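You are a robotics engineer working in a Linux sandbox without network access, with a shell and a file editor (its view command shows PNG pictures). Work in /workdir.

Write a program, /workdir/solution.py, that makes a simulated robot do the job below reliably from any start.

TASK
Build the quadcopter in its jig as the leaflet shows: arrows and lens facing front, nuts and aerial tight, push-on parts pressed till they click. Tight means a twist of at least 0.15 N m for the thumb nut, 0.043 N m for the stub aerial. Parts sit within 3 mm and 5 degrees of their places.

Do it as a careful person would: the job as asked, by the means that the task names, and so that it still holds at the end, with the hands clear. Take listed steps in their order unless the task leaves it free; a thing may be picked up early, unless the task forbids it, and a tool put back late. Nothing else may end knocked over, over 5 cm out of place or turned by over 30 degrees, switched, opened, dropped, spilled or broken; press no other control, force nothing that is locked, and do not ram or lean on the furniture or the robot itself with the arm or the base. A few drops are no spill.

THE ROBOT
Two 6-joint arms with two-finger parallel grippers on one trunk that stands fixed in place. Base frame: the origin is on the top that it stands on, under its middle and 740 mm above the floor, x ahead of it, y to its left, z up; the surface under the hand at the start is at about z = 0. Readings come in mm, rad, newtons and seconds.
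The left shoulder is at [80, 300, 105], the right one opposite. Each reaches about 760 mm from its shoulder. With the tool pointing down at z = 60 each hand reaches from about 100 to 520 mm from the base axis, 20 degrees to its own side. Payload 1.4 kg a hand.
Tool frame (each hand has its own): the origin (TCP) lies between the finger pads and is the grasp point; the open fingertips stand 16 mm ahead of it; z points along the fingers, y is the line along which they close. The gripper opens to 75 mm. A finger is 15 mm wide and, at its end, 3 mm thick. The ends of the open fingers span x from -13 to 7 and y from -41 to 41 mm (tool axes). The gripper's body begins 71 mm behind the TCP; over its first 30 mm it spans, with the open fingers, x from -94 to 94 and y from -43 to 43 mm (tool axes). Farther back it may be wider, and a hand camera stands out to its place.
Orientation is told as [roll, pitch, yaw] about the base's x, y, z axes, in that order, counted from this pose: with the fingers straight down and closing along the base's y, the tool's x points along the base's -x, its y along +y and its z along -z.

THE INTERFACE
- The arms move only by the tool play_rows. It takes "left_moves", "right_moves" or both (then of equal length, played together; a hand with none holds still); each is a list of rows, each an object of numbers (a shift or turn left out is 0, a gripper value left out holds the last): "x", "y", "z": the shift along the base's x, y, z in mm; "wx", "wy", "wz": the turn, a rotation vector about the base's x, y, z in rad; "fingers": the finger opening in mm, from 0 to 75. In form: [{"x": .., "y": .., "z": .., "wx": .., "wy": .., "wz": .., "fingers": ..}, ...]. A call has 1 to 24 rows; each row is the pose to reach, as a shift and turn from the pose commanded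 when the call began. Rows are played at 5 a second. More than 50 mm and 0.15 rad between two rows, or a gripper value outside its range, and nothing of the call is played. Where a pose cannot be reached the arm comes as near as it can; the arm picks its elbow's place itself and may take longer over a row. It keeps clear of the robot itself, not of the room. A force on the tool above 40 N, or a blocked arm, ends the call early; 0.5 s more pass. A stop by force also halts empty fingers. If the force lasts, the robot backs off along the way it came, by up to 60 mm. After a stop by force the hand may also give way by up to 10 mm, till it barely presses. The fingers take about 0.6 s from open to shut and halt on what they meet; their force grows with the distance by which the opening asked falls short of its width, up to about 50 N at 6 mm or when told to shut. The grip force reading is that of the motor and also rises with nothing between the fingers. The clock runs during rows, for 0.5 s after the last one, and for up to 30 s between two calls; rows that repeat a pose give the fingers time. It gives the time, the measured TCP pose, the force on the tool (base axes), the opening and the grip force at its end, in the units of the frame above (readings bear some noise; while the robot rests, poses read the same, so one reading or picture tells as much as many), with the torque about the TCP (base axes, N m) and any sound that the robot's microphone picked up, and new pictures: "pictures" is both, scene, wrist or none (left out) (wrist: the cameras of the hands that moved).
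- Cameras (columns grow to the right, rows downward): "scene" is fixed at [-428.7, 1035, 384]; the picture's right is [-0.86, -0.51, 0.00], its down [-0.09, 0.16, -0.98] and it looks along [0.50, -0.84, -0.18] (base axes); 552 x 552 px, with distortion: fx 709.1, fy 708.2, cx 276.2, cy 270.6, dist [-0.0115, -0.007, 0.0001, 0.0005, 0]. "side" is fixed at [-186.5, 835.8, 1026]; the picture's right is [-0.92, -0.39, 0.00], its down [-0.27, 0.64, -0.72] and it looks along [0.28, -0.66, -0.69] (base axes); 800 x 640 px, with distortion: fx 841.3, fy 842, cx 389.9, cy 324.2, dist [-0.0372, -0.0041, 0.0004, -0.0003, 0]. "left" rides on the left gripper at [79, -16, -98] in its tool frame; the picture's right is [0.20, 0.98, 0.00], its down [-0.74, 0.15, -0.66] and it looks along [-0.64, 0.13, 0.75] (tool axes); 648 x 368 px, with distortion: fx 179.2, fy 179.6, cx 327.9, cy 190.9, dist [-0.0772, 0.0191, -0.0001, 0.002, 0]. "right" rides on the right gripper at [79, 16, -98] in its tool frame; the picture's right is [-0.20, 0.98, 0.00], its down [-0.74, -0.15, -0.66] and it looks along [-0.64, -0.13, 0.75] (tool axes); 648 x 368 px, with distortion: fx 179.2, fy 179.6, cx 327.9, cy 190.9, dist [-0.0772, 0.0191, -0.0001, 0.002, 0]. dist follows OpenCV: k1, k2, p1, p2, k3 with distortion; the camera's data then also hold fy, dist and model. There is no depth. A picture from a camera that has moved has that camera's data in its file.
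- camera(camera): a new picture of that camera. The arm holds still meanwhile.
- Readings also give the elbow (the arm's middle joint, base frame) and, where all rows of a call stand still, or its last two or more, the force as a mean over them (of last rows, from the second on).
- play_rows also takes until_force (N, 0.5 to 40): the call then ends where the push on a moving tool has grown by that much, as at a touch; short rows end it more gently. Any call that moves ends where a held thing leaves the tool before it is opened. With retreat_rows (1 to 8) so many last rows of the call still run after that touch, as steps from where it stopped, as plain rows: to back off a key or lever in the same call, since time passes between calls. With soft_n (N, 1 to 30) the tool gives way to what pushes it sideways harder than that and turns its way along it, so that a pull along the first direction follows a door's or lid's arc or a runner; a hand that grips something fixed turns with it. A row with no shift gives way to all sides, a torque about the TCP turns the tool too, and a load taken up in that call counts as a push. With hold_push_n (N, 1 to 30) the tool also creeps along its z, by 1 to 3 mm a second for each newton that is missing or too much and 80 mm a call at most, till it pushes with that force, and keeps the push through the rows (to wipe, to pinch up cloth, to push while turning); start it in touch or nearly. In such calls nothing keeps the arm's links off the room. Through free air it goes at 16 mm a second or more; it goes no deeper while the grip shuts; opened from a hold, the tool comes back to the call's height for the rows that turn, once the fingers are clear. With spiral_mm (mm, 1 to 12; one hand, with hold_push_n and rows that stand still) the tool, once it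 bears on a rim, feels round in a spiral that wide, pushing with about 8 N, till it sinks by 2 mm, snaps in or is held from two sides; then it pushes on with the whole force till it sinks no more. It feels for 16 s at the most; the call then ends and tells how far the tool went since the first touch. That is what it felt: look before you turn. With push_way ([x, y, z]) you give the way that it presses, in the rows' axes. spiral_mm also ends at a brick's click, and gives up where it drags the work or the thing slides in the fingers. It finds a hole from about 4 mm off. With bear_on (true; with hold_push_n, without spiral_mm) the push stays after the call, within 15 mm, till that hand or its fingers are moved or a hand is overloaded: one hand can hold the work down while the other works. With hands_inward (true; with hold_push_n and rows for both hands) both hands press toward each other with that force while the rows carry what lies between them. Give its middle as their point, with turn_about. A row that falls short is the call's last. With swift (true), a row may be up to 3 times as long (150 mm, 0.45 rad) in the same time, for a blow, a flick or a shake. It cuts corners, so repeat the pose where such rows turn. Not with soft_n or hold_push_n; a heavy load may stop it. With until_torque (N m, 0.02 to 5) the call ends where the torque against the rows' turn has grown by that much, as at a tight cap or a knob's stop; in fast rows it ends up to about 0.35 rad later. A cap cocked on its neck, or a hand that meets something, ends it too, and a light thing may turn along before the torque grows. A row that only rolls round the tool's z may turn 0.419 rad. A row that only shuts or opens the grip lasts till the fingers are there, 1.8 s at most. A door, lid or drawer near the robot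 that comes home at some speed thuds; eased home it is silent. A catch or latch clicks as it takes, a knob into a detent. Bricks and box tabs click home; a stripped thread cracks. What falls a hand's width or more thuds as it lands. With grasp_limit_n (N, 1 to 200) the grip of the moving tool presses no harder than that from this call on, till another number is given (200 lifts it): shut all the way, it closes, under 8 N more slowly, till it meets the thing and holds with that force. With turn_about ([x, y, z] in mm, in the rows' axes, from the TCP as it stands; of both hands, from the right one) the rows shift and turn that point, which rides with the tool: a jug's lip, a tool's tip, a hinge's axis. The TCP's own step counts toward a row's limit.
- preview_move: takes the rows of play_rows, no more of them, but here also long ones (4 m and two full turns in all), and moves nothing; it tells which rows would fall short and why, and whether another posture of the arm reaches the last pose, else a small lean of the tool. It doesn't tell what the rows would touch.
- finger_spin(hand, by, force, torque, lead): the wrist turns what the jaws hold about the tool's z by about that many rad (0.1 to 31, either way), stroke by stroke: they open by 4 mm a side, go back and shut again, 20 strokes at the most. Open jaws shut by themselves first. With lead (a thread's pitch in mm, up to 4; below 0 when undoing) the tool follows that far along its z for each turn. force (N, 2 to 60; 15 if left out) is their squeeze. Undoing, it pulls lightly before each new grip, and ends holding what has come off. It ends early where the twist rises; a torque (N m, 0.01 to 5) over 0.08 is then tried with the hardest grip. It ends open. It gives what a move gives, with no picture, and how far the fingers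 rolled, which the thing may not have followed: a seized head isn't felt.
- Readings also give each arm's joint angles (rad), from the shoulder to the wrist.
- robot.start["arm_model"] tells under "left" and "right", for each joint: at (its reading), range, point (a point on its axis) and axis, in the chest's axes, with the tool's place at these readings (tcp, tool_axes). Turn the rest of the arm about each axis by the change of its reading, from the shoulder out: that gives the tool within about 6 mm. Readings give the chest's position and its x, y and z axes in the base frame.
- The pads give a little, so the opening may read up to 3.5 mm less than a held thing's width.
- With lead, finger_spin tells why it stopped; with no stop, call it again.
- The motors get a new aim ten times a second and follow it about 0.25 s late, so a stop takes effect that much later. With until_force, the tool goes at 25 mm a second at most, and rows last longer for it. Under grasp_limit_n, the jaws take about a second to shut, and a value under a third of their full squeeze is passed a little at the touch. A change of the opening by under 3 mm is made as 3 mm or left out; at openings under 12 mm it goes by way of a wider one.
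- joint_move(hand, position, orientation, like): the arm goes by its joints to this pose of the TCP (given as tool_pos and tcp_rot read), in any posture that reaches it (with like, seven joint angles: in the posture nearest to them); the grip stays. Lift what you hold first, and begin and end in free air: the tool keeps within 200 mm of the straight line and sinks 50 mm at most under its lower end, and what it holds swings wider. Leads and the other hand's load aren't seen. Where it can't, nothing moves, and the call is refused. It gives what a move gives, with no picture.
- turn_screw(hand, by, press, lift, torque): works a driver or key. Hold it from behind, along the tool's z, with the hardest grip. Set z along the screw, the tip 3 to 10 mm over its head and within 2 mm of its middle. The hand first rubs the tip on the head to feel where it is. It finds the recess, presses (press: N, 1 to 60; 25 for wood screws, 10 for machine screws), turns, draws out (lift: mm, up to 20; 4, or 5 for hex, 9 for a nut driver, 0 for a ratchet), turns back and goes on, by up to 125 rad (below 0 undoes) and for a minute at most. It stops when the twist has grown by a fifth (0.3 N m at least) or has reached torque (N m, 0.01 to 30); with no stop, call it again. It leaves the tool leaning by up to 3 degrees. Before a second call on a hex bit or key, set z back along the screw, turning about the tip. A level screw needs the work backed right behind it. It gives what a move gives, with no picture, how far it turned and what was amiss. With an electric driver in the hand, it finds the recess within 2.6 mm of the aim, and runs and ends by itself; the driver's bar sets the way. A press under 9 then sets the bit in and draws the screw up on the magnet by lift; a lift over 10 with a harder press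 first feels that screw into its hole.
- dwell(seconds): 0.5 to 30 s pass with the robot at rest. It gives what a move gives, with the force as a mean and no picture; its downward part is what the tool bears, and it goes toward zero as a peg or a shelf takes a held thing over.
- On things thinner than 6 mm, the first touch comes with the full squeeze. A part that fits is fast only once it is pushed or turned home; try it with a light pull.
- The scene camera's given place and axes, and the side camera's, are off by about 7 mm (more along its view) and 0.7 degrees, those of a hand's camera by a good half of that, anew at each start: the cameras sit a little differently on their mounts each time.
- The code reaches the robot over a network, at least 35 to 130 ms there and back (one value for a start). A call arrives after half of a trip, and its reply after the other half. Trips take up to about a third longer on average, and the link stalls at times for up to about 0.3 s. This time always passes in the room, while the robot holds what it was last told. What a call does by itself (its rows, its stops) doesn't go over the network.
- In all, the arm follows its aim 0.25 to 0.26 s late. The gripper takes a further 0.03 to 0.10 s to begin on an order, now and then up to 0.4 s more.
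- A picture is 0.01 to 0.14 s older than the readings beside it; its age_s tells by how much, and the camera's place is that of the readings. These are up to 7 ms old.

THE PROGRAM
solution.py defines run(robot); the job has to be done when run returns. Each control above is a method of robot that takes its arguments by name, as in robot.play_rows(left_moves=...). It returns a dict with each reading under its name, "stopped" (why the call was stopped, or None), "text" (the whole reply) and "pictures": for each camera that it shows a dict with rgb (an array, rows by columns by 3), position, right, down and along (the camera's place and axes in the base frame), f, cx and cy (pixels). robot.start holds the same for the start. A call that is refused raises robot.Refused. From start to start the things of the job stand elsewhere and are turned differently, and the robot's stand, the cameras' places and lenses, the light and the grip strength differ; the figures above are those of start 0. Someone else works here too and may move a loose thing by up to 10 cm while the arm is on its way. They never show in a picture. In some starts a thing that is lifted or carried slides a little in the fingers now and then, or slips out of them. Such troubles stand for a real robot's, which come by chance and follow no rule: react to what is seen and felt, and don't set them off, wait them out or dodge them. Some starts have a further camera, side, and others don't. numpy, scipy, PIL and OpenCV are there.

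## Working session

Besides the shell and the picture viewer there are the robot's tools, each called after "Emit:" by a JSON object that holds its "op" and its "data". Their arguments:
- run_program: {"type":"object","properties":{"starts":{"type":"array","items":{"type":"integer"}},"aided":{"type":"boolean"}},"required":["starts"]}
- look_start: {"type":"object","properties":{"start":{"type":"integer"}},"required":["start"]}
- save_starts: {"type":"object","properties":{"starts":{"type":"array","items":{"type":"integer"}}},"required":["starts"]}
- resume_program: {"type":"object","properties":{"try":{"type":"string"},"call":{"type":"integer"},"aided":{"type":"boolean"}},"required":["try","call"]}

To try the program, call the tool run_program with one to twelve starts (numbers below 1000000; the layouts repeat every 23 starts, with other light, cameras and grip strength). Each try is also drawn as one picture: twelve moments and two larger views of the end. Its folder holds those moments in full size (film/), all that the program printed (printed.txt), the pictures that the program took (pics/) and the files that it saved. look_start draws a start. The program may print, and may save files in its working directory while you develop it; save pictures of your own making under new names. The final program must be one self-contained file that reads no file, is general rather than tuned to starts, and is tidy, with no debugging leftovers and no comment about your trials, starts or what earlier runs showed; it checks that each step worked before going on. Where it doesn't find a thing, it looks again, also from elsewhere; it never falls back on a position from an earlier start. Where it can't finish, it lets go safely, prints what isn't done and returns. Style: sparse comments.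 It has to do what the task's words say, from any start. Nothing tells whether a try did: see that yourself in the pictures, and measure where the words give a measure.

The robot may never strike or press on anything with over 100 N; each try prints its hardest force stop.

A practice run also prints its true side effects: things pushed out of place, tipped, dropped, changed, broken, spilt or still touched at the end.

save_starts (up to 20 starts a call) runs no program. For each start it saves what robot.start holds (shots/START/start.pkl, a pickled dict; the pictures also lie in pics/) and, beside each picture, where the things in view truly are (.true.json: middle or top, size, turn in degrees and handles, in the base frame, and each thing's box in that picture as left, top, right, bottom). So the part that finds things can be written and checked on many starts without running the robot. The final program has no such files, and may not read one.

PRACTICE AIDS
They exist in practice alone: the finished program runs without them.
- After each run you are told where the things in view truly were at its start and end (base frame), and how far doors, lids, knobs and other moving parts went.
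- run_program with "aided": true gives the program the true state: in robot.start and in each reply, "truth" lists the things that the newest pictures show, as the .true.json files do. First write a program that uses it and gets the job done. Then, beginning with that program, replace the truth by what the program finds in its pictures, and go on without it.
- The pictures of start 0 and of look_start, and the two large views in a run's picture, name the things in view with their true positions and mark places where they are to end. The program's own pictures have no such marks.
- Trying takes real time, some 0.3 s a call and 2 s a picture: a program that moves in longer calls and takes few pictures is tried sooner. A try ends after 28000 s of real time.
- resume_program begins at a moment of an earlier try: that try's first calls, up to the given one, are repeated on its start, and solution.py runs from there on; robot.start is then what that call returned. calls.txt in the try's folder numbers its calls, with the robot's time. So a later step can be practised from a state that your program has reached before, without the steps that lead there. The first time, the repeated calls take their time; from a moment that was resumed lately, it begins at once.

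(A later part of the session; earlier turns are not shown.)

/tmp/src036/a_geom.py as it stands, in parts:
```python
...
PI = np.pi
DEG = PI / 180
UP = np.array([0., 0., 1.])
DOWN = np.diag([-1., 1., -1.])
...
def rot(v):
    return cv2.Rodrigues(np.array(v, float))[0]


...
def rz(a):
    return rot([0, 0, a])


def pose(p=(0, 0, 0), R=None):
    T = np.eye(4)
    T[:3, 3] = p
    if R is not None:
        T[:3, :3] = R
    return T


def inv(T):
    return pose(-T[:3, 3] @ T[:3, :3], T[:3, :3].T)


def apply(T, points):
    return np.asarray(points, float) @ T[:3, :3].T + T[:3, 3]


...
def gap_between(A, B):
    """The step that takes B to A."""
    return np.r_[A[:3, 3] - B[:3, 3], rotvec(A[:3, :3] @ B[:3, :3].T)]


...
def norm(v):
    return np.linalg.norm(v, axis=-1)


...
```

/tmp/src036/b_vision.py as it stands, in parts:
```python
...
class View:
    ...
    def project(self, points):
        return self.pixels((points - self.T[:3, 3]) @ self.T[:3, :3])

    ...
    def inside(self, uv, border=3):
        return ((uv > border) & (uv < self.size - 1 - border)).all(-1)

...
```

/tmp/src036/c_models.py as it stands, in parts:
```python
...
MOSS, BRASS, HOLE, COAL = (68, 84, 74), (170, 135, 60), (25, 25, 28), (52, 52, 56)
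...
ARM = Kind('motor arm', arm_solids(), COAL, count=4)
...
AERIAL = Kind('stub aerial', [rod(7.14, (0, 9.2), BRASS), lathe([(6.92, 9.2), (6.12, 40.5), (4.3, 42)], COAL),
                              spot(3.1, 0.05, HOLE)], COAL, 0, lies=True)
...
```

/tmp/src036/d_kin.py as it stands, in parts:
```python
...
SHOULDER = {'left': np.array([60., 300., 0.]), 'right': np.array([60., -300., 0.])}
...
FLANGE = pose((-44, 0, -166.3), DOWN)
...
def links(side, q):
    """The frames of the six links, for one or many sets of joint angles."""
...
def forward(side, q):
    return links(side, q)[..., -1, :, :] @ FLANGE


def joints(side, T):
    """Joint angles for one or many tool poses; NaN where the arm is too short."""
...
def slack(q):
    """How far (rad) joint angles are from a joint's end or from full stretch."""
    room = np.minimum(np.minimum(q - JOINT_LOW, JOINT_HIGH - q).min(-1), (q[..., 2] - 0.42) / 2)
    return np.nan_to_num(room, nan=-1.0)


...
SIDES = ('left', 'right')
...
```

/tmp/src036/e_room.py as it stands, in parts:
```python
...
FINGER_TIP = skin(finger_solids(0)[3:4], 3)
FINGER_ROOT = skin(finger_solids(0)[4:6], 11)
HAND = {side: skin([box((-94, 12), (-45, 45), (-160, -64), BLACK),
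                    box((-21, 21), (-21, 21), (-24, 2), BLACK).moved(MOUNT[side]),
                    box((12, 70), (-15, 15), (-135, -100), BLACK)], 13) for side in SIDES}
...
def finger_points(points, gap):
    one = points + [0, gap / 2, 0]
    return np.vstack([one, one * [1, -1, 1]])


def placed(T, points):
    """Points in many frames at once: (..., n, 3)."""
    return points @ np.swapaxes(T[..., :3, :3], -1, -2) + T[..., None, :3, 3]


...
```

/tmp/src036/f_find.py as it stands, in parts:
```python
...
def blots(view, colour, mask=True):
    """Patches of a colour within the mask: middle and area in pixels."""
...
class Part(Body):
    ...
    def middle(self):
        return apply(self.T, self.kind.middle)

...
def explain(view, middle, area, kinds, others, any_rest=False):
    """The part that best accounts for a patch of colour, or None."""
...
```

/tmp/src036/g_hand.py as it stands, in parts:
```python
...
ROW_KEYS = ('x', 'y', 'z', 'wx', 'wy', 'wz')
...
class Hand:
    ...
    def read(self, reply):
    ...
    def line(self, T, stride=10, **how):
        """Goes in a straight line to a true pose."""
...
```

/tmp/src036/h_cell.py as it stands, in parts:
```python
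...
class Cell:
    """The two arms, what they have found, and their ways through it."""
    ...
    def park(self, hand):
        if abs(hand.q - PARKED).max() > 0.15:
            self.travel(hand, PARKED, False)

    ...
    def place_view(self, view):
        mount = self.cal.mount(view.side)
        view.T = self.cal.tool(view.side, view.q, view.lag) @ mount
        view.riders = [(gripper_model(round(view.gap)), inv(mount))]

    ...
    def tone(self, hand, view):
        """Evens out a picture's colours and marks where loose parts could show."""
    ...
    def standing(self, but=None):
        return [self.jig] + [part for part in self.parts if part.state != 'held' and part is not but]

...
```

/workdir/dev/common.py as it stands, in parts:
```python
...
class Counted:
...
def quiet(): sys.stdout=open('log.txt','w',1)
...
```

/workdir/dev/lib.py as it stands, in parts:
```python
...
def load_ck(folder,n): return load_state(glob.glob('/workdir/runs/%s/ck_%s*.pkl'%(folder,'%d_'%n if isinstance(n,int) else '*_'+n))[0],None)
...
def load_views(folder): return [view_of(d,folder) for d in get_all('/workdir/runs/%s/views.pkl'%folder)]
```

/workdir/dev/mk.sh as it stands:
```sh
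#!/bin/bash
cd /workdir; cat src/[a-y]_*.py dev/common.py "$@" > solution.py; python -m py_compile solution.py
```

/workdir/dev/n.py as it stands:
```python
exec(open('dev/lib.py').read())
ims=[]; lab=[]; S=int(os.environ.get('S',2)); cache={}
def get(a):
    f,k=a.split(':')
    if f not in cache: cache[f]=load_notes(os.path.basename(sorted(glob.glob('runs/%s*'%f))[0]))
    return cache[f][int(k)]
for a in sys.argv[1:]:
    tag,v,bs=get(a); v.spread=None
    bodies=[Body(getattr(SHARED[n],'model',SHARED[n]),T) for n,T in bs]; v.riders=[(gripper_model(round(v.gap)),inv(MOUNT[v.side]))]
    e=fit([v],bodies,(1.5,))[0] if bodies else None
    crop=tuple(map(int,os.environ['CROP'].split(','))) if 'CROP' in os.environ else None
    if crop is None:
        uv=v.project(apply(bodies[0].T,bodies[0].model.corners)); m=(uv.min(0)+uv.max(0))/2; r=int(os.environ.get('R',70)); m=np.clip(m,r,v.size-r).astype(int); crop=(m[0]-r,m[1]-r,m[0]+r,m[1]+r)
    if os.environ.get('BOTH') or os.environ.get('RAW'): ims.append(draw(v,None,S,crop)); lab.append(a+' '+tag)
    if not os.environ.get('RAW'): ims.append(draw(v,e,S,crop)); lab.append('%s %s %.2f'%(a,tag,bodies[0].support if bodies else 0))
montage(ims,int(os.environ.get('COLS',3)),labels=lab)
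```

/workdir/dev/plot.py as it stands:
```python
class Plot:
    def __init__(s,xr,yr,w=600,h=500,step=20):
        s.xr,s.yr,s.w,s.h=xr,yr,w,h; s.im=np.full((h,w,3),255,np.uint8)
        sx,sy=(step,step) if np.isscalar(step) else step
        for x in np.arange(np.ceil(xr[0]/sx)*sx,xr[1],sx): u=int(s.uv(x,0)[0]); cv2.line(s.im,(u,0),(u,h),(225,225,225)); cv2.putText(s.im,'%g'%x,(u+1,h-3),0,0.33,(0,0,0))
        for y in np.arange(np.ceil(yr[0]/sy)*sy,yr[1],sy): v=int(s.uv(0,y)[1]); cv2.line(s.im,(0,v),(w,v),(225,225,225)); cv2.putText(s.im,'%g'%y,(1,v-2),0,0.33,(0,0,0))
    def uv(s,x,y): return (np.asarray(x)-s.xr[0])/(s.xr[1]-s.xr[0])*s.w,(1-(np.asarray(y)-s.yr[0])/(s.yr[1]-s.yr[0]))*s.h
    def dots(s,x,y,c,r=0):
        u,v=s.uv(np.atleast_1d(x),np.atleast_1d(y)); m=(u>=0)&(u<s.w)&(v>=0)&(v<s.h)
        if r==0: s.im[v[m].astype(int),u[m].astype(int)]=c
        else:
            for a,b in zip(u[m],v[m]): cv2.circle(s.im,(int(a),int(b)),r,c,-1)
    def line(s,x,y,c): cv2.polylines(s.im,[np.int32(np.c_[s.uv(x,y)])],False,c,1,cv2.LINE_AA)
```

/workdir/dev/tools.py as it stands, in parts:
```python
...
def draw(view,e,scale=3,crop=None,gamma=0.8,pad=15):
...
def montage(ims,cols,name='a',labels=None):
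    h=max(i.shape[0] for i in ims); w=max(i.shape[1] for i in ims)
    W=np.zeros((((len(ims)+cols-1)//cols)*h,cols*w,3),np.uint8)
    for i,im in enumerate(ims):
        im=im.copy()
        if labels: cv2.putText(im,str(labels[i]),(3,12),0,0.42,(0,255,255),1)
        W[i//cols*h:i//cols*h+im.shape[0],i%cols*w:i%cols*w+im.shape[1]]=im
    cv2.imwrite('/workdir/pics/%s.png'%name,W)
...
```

```bash
cd /workdir && cut -c1-900 runs/038_start0/log.txt
```

```text
[-0.41 -0.54  2.57  1.17  1.62  0.97] 1 {'stopped': None, 'text': "left hand would fall short: row 1 (row 1: the arm would meet the robot's body; short by 36.0 mm and 0.262 rad; no clear posture reaches the last pose from here; it does with the tool turned by [-0.105, 0.506, 0.0] rad about the base axes)", 'truth': [{'name': 'motor arm', 'centre': [304.0, 113.0, 14.0], 'size': [102.0, 25.0, 28.0], 'yaw': -177.0, 'tilt': 0, 'foot_top_z': [0.0, 28.0]}, {'name': 'motor arm', 'centre': [166.0, 13.0, 14.0], 'size': [102.0, 25.0, 28.0], 'yaw': -161.0, 'tilt': 0, 'foot_top_z': [0.0, 28.0]}, {'name': 'motor arm', 'centre': [453.0, 48.0, 14.0], 'size': [102.0, 25.0, 28.0], 'yaw': 169.0, 'tilt': 0, 'foot_top_z': [0.0, 28.0]}, {'name': 'motor arm', 'centre': [396.0, 188.0, 14.0], 'size': [102.0, 25.0, 28.0], 'yaw': 98.0, 'tilt': 0, 'foot_top_z': [0.0, 28.0]}, {'name': 'power board', 'centre': [108.
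[-0.41 -0.54  2.57  1.17  1.62  0.97] 6 {'stopped': None, 'text': "left hand would fall short: row 6 (row 6: the arm would meet the robot's body; short by 34.0 mm and 0.262 rad; no clear posture reaches the last pose from here; it does with the tool turned by [-0.105, 0.506, 0.0] rad about the base axes)", 'truth': [{'name': 'motor arm', 'centre': [304.0, 113.0, 14.0], 'size': [102.0, 25.0, 28.0], 'yaw': -177.0, 'tilt': 0, 'foot_top_z': [0.0, 28.0]}, {'name': 'motor arm', 'centre': [166.0, 13.0, 14.0], 'size': [102.0, 25.0, 28.0], 'yaw': -161.0, 'tilt': 0, 'foot_top_z': [0.0, 28.0]}, {'name': 'motor arm', 'centre': [453.0, 48.0, 14.0], 'size': [102.0, 25.0, 28.0], 'yaw': 169.0, 'tilt': 0, 'foot_top_z': [0.0, 28.0]}, {'name': 'motor arm', 'centre': [396.0, 188.0, 14.0], 'size': [102.0, 25.0, 28.0], 'yaw': 98.0, 'tilt': 0, 'foot_top_z': [0.0, 28.0]}, {'name': 'power board', 'centre': [108.
[-0.3  -0.29  2.35  1.42  1.65 -0.05] 1 {'stopped': None, 'text': "left hand would fall short: row 1 (row 1: the arm would meet the robot's body; short by 14.0 mm and 0.052 rad; no clear posture reaches the last pose from here; it does with the tool turned by [0.209, 0.14, -0.07] rad about the base axes)", 'truth': [{'name': 'motor arm', 'centre': [304.0, 113.0, 14.0], 'size': [102.0, 25.0, 28.0], 'yaw': -177.0, 'tilt': 0, 'foot_top_z': [0.0, 28.0]}, {'name': 'motor arm', 'centre': [166.0, 13.0, 14.0], 'size': [102.0, 25.0, 28.0], 'yaw': -161.0, 'tilt': 0, 'foot_top_z': [0.0, 28.0]}, {'name': 'motor arm', 'centre': [453.0, 48.0, 14.0], 'size': [102.0, 25.0, 28.0], 'yaw': 169.0, 'tilt': 0, 'foot_top_z': [0.0, 28.0]}, {'name': 'motor arm', 'centre': [396.0, 188.0, 14.0], 'size': [102.0, 25.0, 28.0], 'yaw': 98.0, 'tilt': 0, 'foot_top_z': [0.0, 28.0]}, {'name': 'power board', 'centre': [108.
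[-0.3  -0.29  2.35  1.42  1.65 -0.05] 6 {'stopped': None, 'text': "left hand would fall short: row 6 (row 6: the arm would meet the robot's body; short by 9.0 mm and 0.035 rad; no clear posture reaches the last pose from here; it does with the tool turned by [0.209, 0.14, -0.07] rad about the base axes)", 'truth': [{'name': 'motor arm', 'centre': [304.0, 113.0, 14.0], 'size': [102.0, 25.0, 28.0], 'yaw': -177.0, 'tilt': 0, 'foot_top_z': [0.0, 28.0]}, {'name': 'motor arm', 'centre': [166.0, 13.0, 14.0], 'size': [102.0, 25.0, 28.0], 'yaw': -161.0, 'tilt': 0, 'foot_top_z': [0.0, 28.0]}, {'name': 'motor arm', 'centre': [453.0, 48.0, 14.0], 'size': [102.0, 25.0, 28.0], 'yaw': 169.0, 'tilt': 0, 'foot_top_z': [0.0, 28.0]}, {'name': 'motor arm', 'centre': [396.0, 188.0, 14.0], 'size': [102.0, 25.0, 28.0], 'yaw': 98.0, 'tilt': 0, 'foot_top_z': [0.0, 28.0]}, {'name': 'power board', 'centre': [108.0
[ 0.   -0.8   2.75  1.2   1.57  1.5 ] 1 {'stopped': None, 'text': "left hand would fall short: row 1 (row 1: the arm would meet the robot's body; short by 78.0 mm and 0.541 rad; no clear posture reaches the last pose from here)", 'truth': [{'name': 'motor arm', 'centre': [304.0, 113.0, 14.0], 'size': [102.0, 25.0, 28.0], 'yaw': -177.0, 'tilt': 0, 'foot_top_z': [0.0, 28.0]}, {'name': 'motor arm', 'centre': [166.0, 13.0, 14.0], 'size': [102.0, 25.0, 28.0], 'yaw': -161.0, 'tilt': 0, 'foot_top_z': [0.0, 28.0]}, {'name': 'motor arm', 'centre': [453.0, 48.0, 14.0], 'size': [102.0, 25.0, 28.0], 'yaw': 169.0, 'tilt': 0, 'foot_top_z': [0.0, 28.0]}, {'name': 'motor arm', 'centre': [396.0, 188.0, 14.0], 'size': [102.0, 25.0, 28.0], 'yaw': 98.0, 'tilt': 0, 'foot_top_z': [0.0, 28.0]}, {'name': 'power board', 'centre': [108.0, -134.0, 10.0], 'size': [86.0, 86.0, 19.0], 'yaw': -150.0, 'tilt': 0, 'foot_
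[ 0.   -0.8   2.75  1.2   1.57  1.5 ] 6 {'stopped': None, 'text': "left hand would fall short: row 4, 5, 6 (row 4: the arm would meet the robot's body; short by 8.0 mm and 0.052 rad; no clear posture reaches the last pose from here)", 'truth': [{'name': 'motor arm', 'centre': [304.0, 113.0, 14.0], 'size': [102.0, 25.0, 28.0], 'yaw': -177.0, 'tilt': 0, 'foot_top_z': [0.0, 28.0]}, {'name': 'motor arm', 'centre': [166.0, 13.0, 14.0], 'size': [102.0, 25.0, 28.0], 'yaw': -161.0, 'tilt': 0, 'foot_top_z': [0.0, 28.0]}, {'name': 'motor arm', 'centre': [453.0, 48.0, 14.0], 'size': [102.0, 25.0, 28.0], 'yaw': 169.0, 'tilt': 0, 'foot_top_z': [0.0, 28.0]}, {'name': 'motor arm', 'centre': [396.0, 188.0, 14.0], 'size': [102.0, 25.0, 28.0], 'yaw': 98.0, 'tilt': 0, 'foot_top_z': [0.0, 28.0]}, {'name': 'power board', 'centre': [108.0, -134.0, 10.0], 'size': [86.0, 86.0, 19.0], 'yaw': -150.0, 'tilt': 0, '
[ 0.   -0.2   2.2   1.2   1.57  1.5 ] 1 {'stopped': None, 'text': 'every row is in reach', 'every row is in reach': '', 'truth': [{'name': 'motor arm', 'centre': [304.0, 113.0, 14.0], 'size': [102.0, 25.0, 28.0], 'yaw': -177.0, 'tilt': 0, 'foot_top_z': [0.0, 28.0]}, {'name': 'motor arm', 'centre': [166.0, 13.0, 14.0], 'size': [102.0, 25.0, 28.0], 'yaw': -161.0, 'tilt': 0, 'foot_top_z': [0.0, 28.0]}, {'name': 'motor arm', 'centre': [453.0, 48.0, 14.0], 'size': [102.0, 25.0, 28.0], 'yaw': 169.0, 'tilt': 0, 'foot_top_z': [0.0, 28.0]}, {'name': 'motor arm', 'centre': [396.0, 188.0, 14.0], 'size': [102.0, 25.0, 28.0], 'yaw': 98.0, 'tilt': 0, 'foot_top_z': [0.0, 28.0]}, {'name': 'power board', 'centre': [108.0, -134.0, 10.0], 'size': [86.0, 86.0, 19.0], 'yaw': -150.0, 'tilt': 0, 'foot_top_z': [0.0, 19.0]}, {'name': 'small battery', 'centre': [489.0, 198.0, 13.0], 'size': [56.0, 29.0, 26.0], 'y
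[ 0.   -0.2   2.2   1.2   1.57  1.5 ] 6 {'stopped': None, 'text': 'every row is in reach', 'every row is in reach': '', 'truth': [{'name': 'motor arm', 'centre': [304.0, 113.0, 14.0], 'size': [102.0, 25.0, 28.0], 'yaw': -177.0, 'tilt': 0, 'foot_top_z': [0.0, 28.0]}, {'name': 'motor arm', 'centre': [166.0, 13.0, 14.0], 'size': [102.0, 25.0, 28.0], 'yaw': -161.0, 'tilt': 0, 'foot_top_z': [0.0, 28.0]}, {'name': 'motor arm', 'centre': [453.0, 48.0, 14.0], 'size': [102.0, 25.0, 28.0], 'yaw': 169.0, 'tilt': 0, 'foot_top_z': [0.0, 28.0]}, {'name': 'motor arm', 'centre': [396.0, 188.0, 14.0], 'size': [102.0, 25.0, 28.0], 'yaw': 98.0, 'tilt': 0, 'foot_top_z': [0.0, 28.0]}, {'name': 'power board', 'centre': [108.0, -134.0, 10.0], 'size': [86.0, 86.0, 19.0], 'yaw': -150.0, 'tilt': 0, 'foot_top_z': [0.0, 19.0]}, {'name': 'small battery', 'centre': [489.0, 198.0, 13.0], 'size': [56.0, 29.0, 26.0], 'y
```

```bash
cd /workdir && cat > dev/e17.py <<'E'
import re
def run(robot):
    quiet(); robot=Counted(robot); c=Cell(robot); rng=np.random.default_rng(int(robot.start['left_tool_pos'][2]*100))
    for x in c.hands: c.park(x)
    out=[]; t0=time.time()
    while len(out)<1500 and time.time()-t0<300:
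        h=c.hands[len(out)%2]; T0=forward(h.side,h.aim); sg=1 if h.side=='left' else -1
        R=rot(rng.uniform(0,0.85)**1.3*rz(rng.uniform(0,7))[0])@rz(rng.uniform(0,7))@DOWN; z=rng.choice([rng.uniform(5,60),rng.uniform(5,220)])
        if rng.random()<0.65:
            d=rz(-sg*rng.uniform(-2.0,2.0))[:,0]; p=SHOULDER[h.side]+d*rng.uniform(50,110)+z*UP; mode='sh'
        else:
            p=np.array([rng.uniform(-30,50),sg*rng.uniform(-60,200),z]); d=np.array([1.,0,0]); mode='tr'
        q=joints(h.side,np.array([pose(p+d*s,R) for s in np.linspace(170,0,18)]))
        ok=np.cumprod(slack(q)>0.0).sum()
        if ok<8: continue
        q=np.r_[np.linspace(h.aim,q[0],7)[1:-1],q[:ok]]
        steps=np.array([gap_between(T,T0) for T in forward(h.side,q)])
        try: r=robot.preview_move(**{h.side+'_moves':[dict(zip(ROW_KEYS,s.tolist())) for s in steps]})['text']
        except robot.Refused as e: r='refused '+str(e)
        out.append((h.side,mode,q,r))
    pickle.dump(out,open('pv.pkl','wb')); print(len(out),time.time()-t0)
E
dev/mk.sh dev/e17.py
```

```text
(no output)
```

Emit:
{"op": "run_program", "data": {"starts": [0]}}

```text
start 0: the program ran to its end; ended at 146 s after 1078 calls; force stops 0; side effects: none; picture: runs/039_start0/film.png
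truly, at the start (base frame, mm): motor arm middle [304.0, 113.0, 14.0], turned -177.0 degrees; motor arm middle [166.0, 13.0, 14.0], turned -161.0 degrees; motor arm middle [453.0, 48.0, 14.0], turned 169.0 degrees; motor arm middle [396.0, 188.0, 14.0], turned 98.0 degrees; power board middle [108.0, -134.0, 10.0], turned -150.0 degrees; small battery middle [489.0, 198.0, 13.0], turned 88.0 degrees; thumb nut middle [342.0, 157.0, 10.0], turned -91.0 degrees; thumb nut middle [250.0, 210.0, 10.0], turned -90.0 degrees; thumb nut middle [295.0, 269.0, 10.0], turned -129.0 degrees; thumb nut middle [238.0, 267.0, 10.0], turned -121.0 degrees; flight controller middle [548.0, -389.0, 5.0], turned 136.0 degrees; dome cover middle [246.0, -215.0, 20.0], turned -71.0 degrees; nose camera middle [160.0, 114.0, 12.0], turned 71.0 degrees; stub aerial middle [364.0, 319.0, 7.0], turned -75.0 degrees; positioning puck middle [421.0, -238.0, 12.0], turned -117.0 degrees; teal propeller middle [472.0, -350.0, 9.0], turned -137.0 degrees
truly, at the end (base frame, mm): motor arm middle [304.0, 113.0, 14.0], turned -177.0 degrees; motor arm middle [166.0, 13.0, 14.0], turned -161.0 degrees; motor arm middle [453.0, 48.0, 14.0], turned 169.0 degrees; motor arm middle [396.0, 188.0, 14.0], turned 98.0 degrees; power board middle [108.0, -134.0, 10.0], turned -150.0 degrees; small battery middle [489.0, 198.0, 13.0], turned 88.0 degrees; thumb nut middle [342.0, 157.0, 10.0], turned -91.0 degrees; thumb nut middle [250.0, 210.0, 10.0], turned -90.0 degrees; thumb nut middle [295.0, 269.0, 10.0], turned -129.0 degrees; thumb nut middle [238.0, 267.0, 10.0], turned -121.0 degrees; flight controller middle [548.0, -389.0, 5.0], turned 136.0 degrees; dome cover middle [246.0, -215.0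, 20.0], turned -71.0 degrees; nose camera middle [160.0, 114.0, 12.0], turned 71.0 degrees; stub aerial middle [364.0, 319.0, 7.0], turned -75.0 degrees; positioning puck middle [421.0, -238.0, 12.0], turned -117.0 degrees; teal propeller middle [472.0, -350.0, 9.0], turned -137.0 degrees
```

```bash
cd /workdir && cat runs/039_start0/log.txt; python - <<'E'
import pickle,re,collections
D=pickle.load(open('/workdir/runs/039_start0/pv.pkl','rb'))
C=collections.Counter((m,re.sub(r'[-\d.]+','N',(re.findall(r'\(row \d+: ([^;]*)',r) or [r])[0])[:70]) for s,m,q,r in D)
for k,v in C.most_common(12): print(v,k)
E
```

```text
1076 300.10496258735657
574 ('sh', "the arm would meet the robot's body")
293 ('tr', "the arm would meet the robot's body")
110 ('sh', 'every row is in reach')
59 ('tr', 'every row is in reach')
31 ('sh', 'joint N at its end (N is at the shoulder)')
9 ('tr', 'joint N at its end (N is at the shoulder)')
```

```bash
cd /workdir && cat > /tmp/pv.py <<'E'
exec(open('dev/lib.py').read())
import re
from scipy.optimize import least_squares
D=pickle.load(open('/workdir/runs/039_start0/pv.pkl','rb'))
B=[];Fr=[]
for s,m,q,r in D:
    x=re.findall(r'\(row (\d+): ([^;]*)',r); n=int(x[0][0])-1 if x else len(q)
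    if x and 'body' in x[0][1] and n>=1: B.append((s,m,(q[n]+q[n-1])/2,n))
    Fr+=[(s,qq) for qq in q[max(0,n-4):n-1]]
print(len(B),collections.Counter(min(b[3],6) for b in B))
def mirror(s,q): return q if s=='left' else q*[-1,1,1,1,-1,-1]+[0,0,0,0,PI,0]
B=[b for b in B if b[3]>=6]
QB=np.array([mirror(b[0],b[2]) for b in B]); QF=np.array([mirror(*f) for f in Fr]); M=np.array([b[1]=='sh' for b in B])
if __name__=='__main__':
  for name,sel,c in (('sh',M,SHOULDER['left']),('tr',~M,np.zeros(3))):
    q=QB[sel]; T=forward('left',q); 
    for b in np.arange(-2,2,0.5):
        m=(q[:,5]>b)&(q[:,5]<b+0.5)&(T[:,2,2]<-0.96)&(T[:,2,3]<60)
        print(name,b,np.sort(norm((T[m,:3,3]-c)[:,:2]).round()).astype(int))
E
python /tmp/pv.py
```

```text
867 Counter({6: 774, 5: 63, 4: 29, 3: 1})
sh -2.0 [144 146 146 146 154 160 161 163 164 167 267]
sh -1.5 [114 117 119 124 125 128 130 130 132 132 135 136 136 144 146 151 157 159 173 174]
sh -1.0 [ 89  97 109 111 113 115 118 118 119 120 120 124 127 131 133 136 138 142 143 145 148 150 158 160]
sh -0.5 [ 72  83  99 105 115 119 122 124 128 133 135 137 137 139 146 154 157 167 178]
sh 0.0 [105 121 122 123 127 129 131 137 138 140 141 142 143 143 145 145 146 146 147 147 150 151 152 155 157 157 163 163 165 166 167 168 170 171 173 174 176 185]
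sh 0.5 [ 99 101 103 109 111 115 117 118 122 122 123 134 137 138 138 142 145 145 145 145 151 152 156 158 158 160 260]
sh 1.0 [114 119 120 121 121 123 123 124 124 125 127 129 130 131 131 131 132 133 134 142 146 146 148 149 151 155 156 157 158 158 163 165]
sh 1.5 [122 134 140 142 142 143 147 147 150 153 154 156 157 157 161 161 167 170 181 184 188]
tr -2.0 [ 66  76  78  78  80  81  90  92  92  95  99 104 106 127 171 172 184 185]
tr -1.5 [ 89  92  94  95  96  98 105 111 117 185 228 233]
tr -1.0 [ 70  73  79  81  91  96  97  98 107 108 110 111 118 119 120 129 131 172 181 201 213]
tr -0.5 [ 81  98 100 110 112 116 119]
tr 0.0 [ 94  95 104 104 104 107 108 108 114 126 129 130 156 164 168 183]
tr 0.5 [ 95 111 123 126 129 132 140 142 145 219 242]
tr 1.0 [ 99 107 116 119 122 128 129 130 134 134 135 136 137 154 210]
tr 1.5 [215]
```

```bash
cd /workdir && cat > /tmp/pv2.py <<'E'
exec(open('/tmp/pv.py').read().split("if __name__")[0])
def frames_of(q):
    f=links('left',q); return f,f[:,-1]@FLANGE
def seg(P,a,b):
    d=b-a; t=np.clip(((P-a[:,None])*d[:,None]).sum(-1)/(d*d).sum(-1)[:,None],0,1); return norm(P-a[:,None]-t[...,None]*d[:,None])
def clear(x,FT,K):
    f,T=FT; S=x[:4*K].reshape(K,4); y=x[4*K:]
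    P=np.concatenate([placed(T,S[:K-2,:3]),placed(f[:,3],S[K-2:,:3])],1); n=len(T); r=S[:,3]
    col=seg(P,np.tile([60,300,-50.],(n,1)),np.tile([60,300,y[0]],(n,1)))-y[1]
    up=seg(P,placed(f[:,1],np.array([[y[6],0,0]]))[:,0],placed(f[:,1],np.array([[y[7],0,264.]]))[:,0])-y[2]
    tr=seg(P,np.tile([y[3],0,-50.],(n,1)),np.tile([y[3],0,y[4]],(n,1)))-y[5]
    d=np.stack([col,up,tr],-1)-r[None,:,None]
    return d
S0=np.array([(0,0,0,15),(-50,0,-55,30),(0,0,-100,45),(-60,0,-100,40),(70,-16,-110,30),(0,40,-60,20),(0,-40,-60,20),(44,0,-170,40),(0,0,0,40),(45,0,-60,40)],float); K=len(S0)
x0=np.r_[S0.ravel(),100,50,40,0,150,50,0,0]
FB,FF=frames_of(QB),frames_of(QF)
def res(x):
    return np.r_[clear(x,FB,K).min((1,2)),0.7*np.minimum(clear(x,FF,K).min((1,2))-4,0),0.04*(x-x0)]
r=least_squares(res,x0,loss='soft_l1',f_scale=4,max_nfev=60); x=r.x
print(x[:4*K].reshape(K,4).round(),x[4*K:].round())
d=clear(x,FB,K); m=d.min((1,2)); print(np.percentile(m,[1,5,25,50,75,90,95,99]).round(1)); print(np.percentile(clear(x,FF,K).min((1,2)),[1,5,25]).round(1))
print(np.bincount(d.reshape(len(d),-1).argmin(1),minlength=3*K).reshape(K,3))
for i in np.argsort(-m)[:12]: print(m[i].round(),QB[i],FB[1][i,:3,3].round(),B[i][0],B[i][3])
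np.save('/tmp/pvx.npy',x)
E
python /tmp/pv2.py
```

```text
867 Counter({6: 774, 5: 63, 4: 29, 3: 1})
[[ -15.  -15.    5.   31.]
 [ -80.  -69.   17.   -5.]
 [ -51.    2. -159.   35.]
 [ -37.  -13.  -83.   46.]
 [  25.  -13. -127.   21.]
 [   6.   66.  -66.   -4.]
 [   8.  -82.  -55.  -11.]
 [  60.   -8. -195.   -8.]
 [-111. -130.   12.  109.]
 [  55.    7.  -53.   32.]] [131.  23.  20.  12. 125.  16.  31. 131.]
[-4.2 -0.5  2.1  2.5  3.2  4.1  5.5  8.6]
[2.  2.  2.5]
[[  0   4  12]
 [  0   0   7]
 [  0   7   1]
 [  0  11  13]
 [  0  20   3]
 [  0  12   0]
 [  0   6   5]
 [  0  12   1]
 [  5 650   2]
 [  0   0   3]]
25.0 [-1.54  0.84  1.24  1.47  1.59  0.78] [ 96. -34.   6.] right 17
22.0 [-1.67  0.29  1.25  1.47  1.58 -0.25] [ 14. -23. 183.] right 21
18.0 [-1.74  0.06  1.58  1.52  1.5   0.67] [ 56.  52. 176.] right 17
15.0 [-1.44  0.62  1.62  1.5   1.49  0.69] [132.  66.  39.] right 11
14.0 [-1.48  0.68  1.44  1.28  1.51  0.14] [106. -21.  15.] right 11
10.0 [-1.4   0.56  1.5   1.24  1.67 -0.83] [ 70. -41.  38.] right 13
9.0 [-1.53  0.31  2.01  0.66  1.18  1.06] [171. -29.  20.] left 9
9.0 [-1.48  0.12  1.57  1.3   1.42 -1.02] [ 77. -17. 154.] right 15
9.0 [-0.91 -0.98  2.89  0.53  1.94 -1.19] [ 92. 100.  52.] left 15
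8.0 [-1.39  0.27  1.89  0.71  1.61 -0.59] [ 94. -54.  31.] right 14
8.0 [-1.64  0.66  1.48  1.18  1.17  0.45] [117. -46.  21.] left 14
8.0 [-1.32  0.04  2.13  0.62  1.63 -1.05] [ 96. -30.  51.] right 14
```

```bash
cd /workdir && cat > /tmp/pv2.py <<'E'
exec(open('/tmp/pv.py').read().split("if __name__")[0])
Q=[];Sg=[];Md=[]
for s,m,q,r in D:
    x=re.findall(r'\(row (\d+): ([^;]*)',r); n=int(x[0][0])-1 if x else len(q)
    hit=bool(x) and 'body' in x[0][1]
    if n<6: continue
    for k in (n-3,n-1,n,n+1) if hit else (n-1,):
        if 5<=k<len(q): Q.append(mirror(s,q[k])); Sg.append((n-0.5-k)*10 if hit else 3); Md.append(m)
Q=np.array(Q);Sg=np.array(Sg);Md=np.array(Md)
def frames_of(q):
    f=links('left',q); return f,f[:,-1]@FLANGE
def seg(P,a,b):
    d=b-a; t=np.clip(((P-a[:,None])*d[:,None]).sum(-1)/(d*d).sum(-1)[:,None],0,1); return norm(P-a[:,None]-t[...,None]*d[:,None])
def clear(x,FT,K):
    f,T=FT; S=x[:4*K].reshape(K,4); y=x[4*K:]
    P=np.concatenate([placed(T,S[:K-2,:3]),placed(f[:,3],S[K-2:,:3])],1); n=len(T); r=S[:,3]
    col=seg(P,np.tile([60,300,-50.],(n,1)),np.tile([60,300,y[0]],(n,1)))-y[1]
    up=seg(P,placed(f[:,1],np.array([[y[6],0,0]]))[:,0],placed(f[:,1],np.array([[y[7],0,264.]]))[:,0])-y[2]
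    tr=seg(P,np.tile([y[3],0,-50.],(n,1)),np.tile([y[3],0,y[4]],(n,1)))-y[5]
    bar=seg(P,np.tile([y[8],-y[11],y[9]],(n,1)),np.tile([y[8],y[11],y[9]],(n,1)))-y[10]
    return np.stack([col,up,tr,bar],-1)-r[None,:,None]
S0=np.array([(0,0,0,15),(-50,0,-55,30),(0,0,-100,45),(-60,0,-100,40),(70,-16,-110,30),(0,40,-60,20),(0,-40,-60,20),(44,0,-170,40),(0,0,0,40),(45,0,-60,40)],float); K=len(S0)
x0=np.r_[S0.ravel(),100,55,45,0,150,50,0,0,0,100,30,250]
FT=frames_of(Q)
def res(x):
    c=clear(x,FT,K).min((1,2)); return np.r_[np.minimum(np.sign(Sg)*c-0.4*abs(Sg),0),0.25*(x-x0)]
r=least_squares(res,x0,loss='soft_l1',f_scale=5,max_nfev=40); x=r.x
print(x[:4*K].reshape(K,4).round(),x[4*K:].round())
d=clear(x,frames_of(QB),K); m=d.min((1,2)); print(np.percentile(m[M],[1,5,25,50,75,90,95,99]).round(1),np.percentile(m[~M],[1,5,25,50,75,90,95,99]).round(1)); print(np.percentile(clear(x,frames_of(QF),K).min((1,2)),[1,5,25]).round(1))
print(np.bincount(d.reshape(len(d),-1).argmin(1),minlength=4*K).reshape(K,4))
for i in np.argsort(-m)[:8]: print(m[i].round(),QB[i],forward('left',QB[i])[:3,3].round(),B[i][0],B[i][3])
np.save('/tmp/pvx.npy',x)
E
python /tmp/pv2.py
```

```text
867 Counter({6: 774, 5: 63, 4: 29, 3: 1})
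[[ -11.   -7.    8.   27.]
 [ -70.  -25.  -15.    3.]
 [  30.  -12. -115.   27.]
 [ -44.    0. -104.   58.]
 [  47.  -15. -127.   27.]
 [   0.   54.  -64.   15.]
 [  -4.  -56.  -80.   10.]
 [  43.   -8. -154.   20.]
 [   6.    0.   -8.   37.]
 [  66.   -4.  -19.   36.]] [ 89.  57.   7.  -1. 123.  41.  69.  46.  25.  97.  -7. 250.]
[-17.  -12.5  -5.   -1.3   3.1  12.4  19.1  30.8] [-27.5 -20.5  -6.1   0.6   8.2  15.4  20.5  35.9]
[-12.1  -2.3   9.3]
[[  4   4  32   4]
 [  0   0  11   0]
 [  0  26   7   8]
 [  5 220  57  17]
 [  8 143  41   3]
 [  7  52  12   4]
 [  3  42  28   4]
 [  1  17   3   1]
 [  0   6   0   0]
 [  0   0   4   0]]
55.0 [-1.94 -0.23  1.88  1.31  0.79  0.16] [102.  70. 211.] left 15
40.0 [1.43 0.15 2.17 1.3  1.71 1.31] [ 63. 458.  31.] right 12
39.0 [-1.34  0.62  1.74  1.37  1.49  0.81] [156.  85.   7.] left 11
38.0 [-1.85 -0.18  1.8   1.49  1.57  1.2 ] [ 41.  86. 173.] right 21
35.0 [-1.13  0.08  2.26  1.3   1.46 -1.74] [102. 153.  23.] left 16
35.0 [1.08 0.06 2.47 0.9  0.98 0.68] [ 22. 474.  23.] right 15
34.0 [ 1.65 -0.11  2.48  0.87  1.79 -0.7 ] [111. 451.   7.] left 13
33.0 [-1.41 -0.11  1.98  1.23  1.45 -1.79] [ 80.  38. 107.] left 14
```

```bash
cd /workdir && cat > /tmp/pv3.py <<'E'
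exec(open('/tmp/pv.py').read().split("if __name__")[0])
Q=[]
for s,m,q,r in D:
    x=re.findall(r'\(row (\d+): ([^;]*)',r); n=int(x[0][0])-1 if x else len(q)
    Q+=[mirror(s,qq) for qq in q[max(n-5,0):n]]
Q=np.array(Q); f=links('left',Q); T=f[:,-1]@FLANGE
pts=np.vstack([finger_points(FINGER_ROOT,75),finger_points(FINGER_TIP[::4],75),HAND['left']]); print(len(Q),len(pts))
ims=[]
def img(P,ax,sl,lo,size=(110,110)):
    m=(P[:,ax[2]]>sl[0])&(P[:,ax[2]]<sl[1]); h=np.histogram2d(P[m,ax[1]],P[m,ax[0]],size,[[lo[1],lo[1]+330],[lo[0],lo[0]+330]])[0]
    im=cv2.resize(np.uint8(255*np.log1p(h)/np.log1p(h.max()+1))[::-1],None,fx=3,fy=3,interpolation=0); im=np.dstack([im]*3)
    y,x=330+lo[1],-lo[0]; cv2.line(im,(x,0),(x,330),(0,0,255)); cv2.line(im,(0,y),(330,y),(0,0,255)); cv2.putText(im,str(sl),(5,15),0,0.5,(0,255,0)); return im
W=placed(T,pts); P=W.reshape(-1,3)
for sl in ((0,25),(25,60),(60,100),(100,160)): ims.append(img(P-[60,300,0],(0,1,2),sl,(-140,-200)))
for sl in ((0,40),(40,100),(100,160),(160,260)): ims.append(img(P,(0,1,2),sl,(-140,-120)))
L=placed(np.linalg.inv(f[:,1])@T,pts).reshape(-1,3)
ims.append(img(L,(0,2,1),(-25,25),(-100,-100)))
for sl in ((-30,30),(30,100),(100,200)): ims.append(img(L,(0,1,2),sl,(-100,-165)))
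cv2.imwrite('pics/a.png',np.vstack([np.hstack(ims[k:k+4]) for k in (0,4,8)]))
E
python /tmp/pv3.py
```

```text
867 Counter({6: 774, 5: 63, 4: 29, 3: 1})
5342 850
```

View /workdir/pics/a.png

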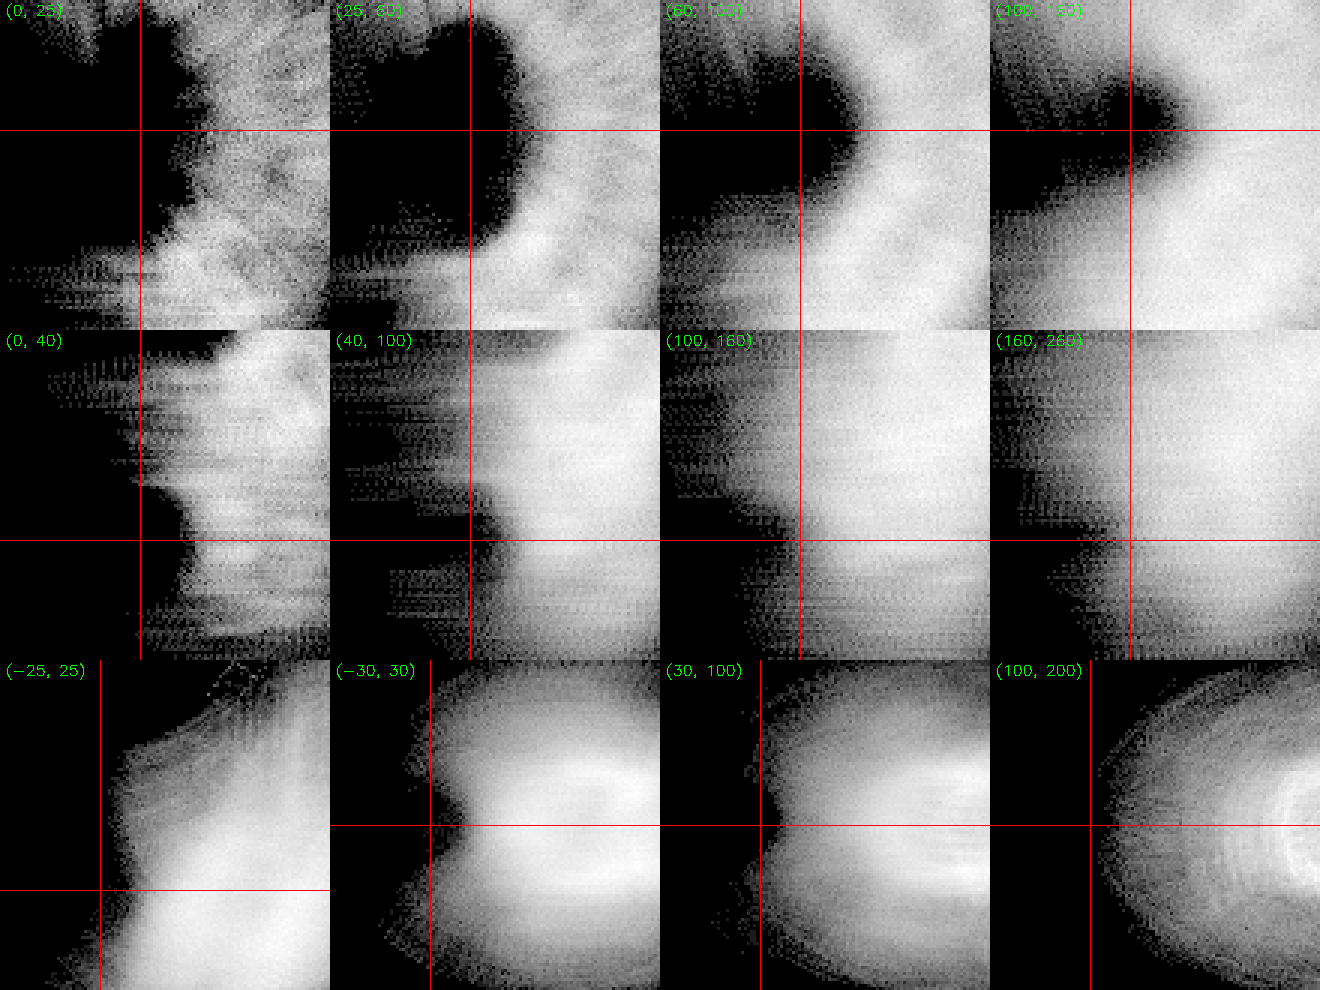

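```bash
cd /workdir && cat > /tmp/pv2.py <<'E'
exec(open('/tmp/pv.py').read().split("if __name__")[0])
Q=[];Sg=[];Md=[]
for s,m,q,r in D:
    x=re.findall(r'\(row (\d+): ([^;]*)',r); n=int(x[0][0])-1 if x else len(q)
    hit=bool(x) and 'body' in x[0][1]
    if n<6: continue
    for k in (n-3,n-1,n,n+1) if hit else (n-1,):
        if 5<=k<len(q): Q.append(mirror(s,q[k])); Sg.append((n-0.5-k)*10 if hit else 3); Md.append(m)
Q=np.array(Q);Sg=np.array(Sg);Md=np.array(Md)
def frames_of(q):
    f=links('left',q); return f,f[:,-1]@FLANGE,np.linalg.inv(f[:,1]),np.linalg.inv(f[:,0])
def sbox(P,c,h):
    return norm(np.maximum(abs(P-c)-abs(h),0))
def clear(x,FT,K):
    f,T,I1,I0=FT; S=x[:4*K].reshape(K,4); y=x[4*K:].reshape(-1,7)
    P=np.concatenate([placed(T,S[:K-2,:3]),placed(f[:,3],S[K-2:,:3])],1); r=S[:,3]
    L1=P@np.swapaxes(I1[:,:3,:3],1,2)+I1[:,None,:3,3]; L0=P@np.swapaxes(I0[:,:3,:3],1,2)+I0[:,None,:3,3]
    return np.stack([sbox(X,b[:3],b[3:6])-b[6] for X,b in zip((P,P,P,P,L1,L1,L0),y)],-1)-r[None,:,None]
S0=np.array([(0,38,5,8),(0,-38,5,8),(-60,45,-52,15),(-60,-45,-52,15),(-10,0,-100,45),(-60,0,-100,40),(70,-16,-105,25),(0,50,-55,15),(0,-50,-55,15),(-44,0,-170,40),(0,0,0,40),(45,0,-60,40)],float); K=len(S0)
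x0=np.r_[S0.ravel(), 55,300,0,20,80,10,35,  60,300,0,1,1,70,55,  0,0,0,1,1,20,55,  0,0,0,1,1,400,25,  0,0,0,1,15,1,45,  0,0,132,1,5,132,30, 10,0,85,5,10,10,40]
FT=frames_of(Q)
x=x0
for soft in (6,2):
  def res(x):
    d=clear(x,FT,K).reshape(len(Q),-1); m=d.min(1); c=m-soft*np.log(np.exp(-(d-m[:,None])/soft).sum(1))+soft*0.5; return np.r_[np.minimum(np.sign(Sg)*c-0.45*abs(Sg),0),0.15*(x-x0)]
  r=least_squares(res,x,loss='soft_l1',f_scale=4,max_nfev=25); x=r.x
print(x[:4*K].reshape(K,4).round(),x[4*K:].reshape(-1,7).round())
d=clear(x,frames_of(QB),K); m=d.min((1,2)); print(np.percentile(m[M],[1,5,25,50,75,90,95,99]).round(1),np.percentile(m[~M],[1,5,25,50,75,90,95,99]).round(1)); print(np.percentile(clear(x,frames_of(QF),K).min((1,2)),[1,5,25]).round(1))
print(np.bincount(d.reshape(len(d),-1).argmin(1),minlength=7*K).reshape(K,7))
for i in np.argsort(-m)[:8]: print(m[i].round(),QB[i],forward('left',QB[i])[:3,3].round(),B[i][0],B[i][3])
np.save('/tmp/pvx.npy',x)
E
time python /tmp/pv2.py
```

```text
867 Counter({6: 774, 5: 63, 4: 29, 3: 1})
[[  -1.   40.   -1.   11.]
 [  -6.  -34.   -1.   17.]
 [ -64.   42.  -58.   28.]
 [ -67.  -41.  -68.   27.]
 [ -14.   -6. -101.   29.]
 [ -53.   -3. -100.   33.]
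 [  85.  -17. -110.   17.]
 [  -2.   53.  -59.   16.]
 [  -4.  -52.  -57.   15.]
 [ -49.    5. -165.   31.]
 [   4.   15.   -0.   20.]
 [  49.   15.  -56.   40.]] [[ 59. 297.  18.   4.  74.  25.  36.]
 [ 49. 301.   0.   2.   0.  70.  46.]
 [ -8.  -1.  21.  -0.  -0.  41.  53.]
 [-24.   1.  -1.  -5.   0. 399.  13.]
 [  1.   3.  17.   2.  -0.  14.  43.]
 [  0.   9. 134.   1.   8. 130.  31.]
 [ 14.  -5.  93.   9.   1.   3.  40.]]
[-9.9 -7.4 -3.3 -0.8  1.5  3.7  5.4  7.4] [-15.2 -11.8  -4.1  -0.9   2.1   5.5   8.4  11.3]
[-1.5  4.8 12.9]
[[ 64   0   6   0  11   0   2]
 [ 67   0  27   1   9   0   0]
 [ 16   0  16   2  16   0  10]
 [ 22   0  46   9   7   0   9]
 [  0   0   0   1   0   0   1]
 [  0   0   1   2   0   0   0]
 [  6   0  19  25 118  34  10]
 [ 33   0   9   0  29   0  28]
 [ 22   0  34   1  21   0  21]
 [  0   0   0   3   4   0   0]
 [  0   0   0   0   0   0   0]
 [  0   0   1  11   0   0   0]]
17.0 [-1.34  0.62  1.74  1.37  1.49  0.81] [156.  85.   7.] left 11
13.0 [-1.59  0.    2.04  1.06  1.62  1.02] [86. 47. 68.] right 15
13.0 [-1.68  0.03  2.23  1.2   1.57  0.12] [ 51. 161.  45.] left 19
11.0 [-1.36 -0.1   2.21  1.22  1.39 -2.04] [95. 93. 51.] left 14
11.0 [-1.6   0.2   2.3   1.14  0.91  0.31] [169. 160.  51.] right 7
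10.0 [-1.48  0.52  1.76  1.42  1.17 -0.84] [114.  81.  32.] left 14
10.0 [-0.55  0.19  2.24  1.31  1.77 -0.95] [129. 178.  42.] left 13
10.0 [-1.2   0.31  1.98  1.06  2.01 -1.38] [56.  6. 41.] left 18
real	1m6.615s
user	1m3.696s
sys	0m7.674s
```

```bash
cd /workdir && S=3 R=60 BOTH=1 COLS=4 python dev/n.py 036_start80:78 036_start80:79 036_start80:80 036_start70:45; cp pics/a.png pics/b.png; cat > /tmp/a.py <<'E'
exec(open('dev/lib.py').read())
F='036_start77'; c=load_ck(F,'s0'); vs=load_views(F); print(c.table,c.table_turn/DEG,c.leaflet)
print([(p.middle().round()) for p in c.parts if p.kind is ARM])
for v in vs: c.place_view(v); c.tone(c.hands[SIDES.index(v.side)],v)
P=np.array([439,394,8.]); ims=[];lab=[]
for k,v in enumerate(vs):
    uv=v.project(P)
    if v.inside(uv,5) and norm(P-v.T[:3,3])<400 and apply(inv(v.T),P)[2]>0:
        bl=[(m.round(),a) for m,a in blots(v,COAL,v.free) if norm(m-uv)<45]
        r=[explain(v,m,a,[ARM,AERIAL],c.standing()) for m,a in bl]
        print(k,round(norm(P-v.T[:3,3])),bl,[(p.kind.name,round(p.support,2),round(p.match,2),round(p.shown,2),p.middle().round()) if p else None for p in r])
        m=np.clip(uv,60,v.size-60).astype(int); ims.append(draw(v,None,2,(m[0]-60,m[1]-60,m[0]+60,m[1]+60))); lab.append(str(k))
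montage(ims,5,labels=lab)
c=load_ck('036_start70','s0'); print(c.table,c.table_turn/DEG)
E
python /tmp/a.py
```

```text
[[ -20 -538]
 [ 818  422]] 0.0 (np.int64(518), np.int64(-242), np.int64(182))
[array([416., 229.,   7.]), array([147., -17.,   7.]), array([454.,  98.,   7.])]
7 395 [(array([324., 194.]), np.int32(48))] [('stub aerial', np.float64(0.86), np.float64(0.28), np.float64(0.21), array([522., 342.,   7.]))]
17 279 [] []
18 298 [] []
25 333 [] []
30 317 [] []
31 311 [] []
[[ -20 -434]
 [ 722  522]] 0.0
```

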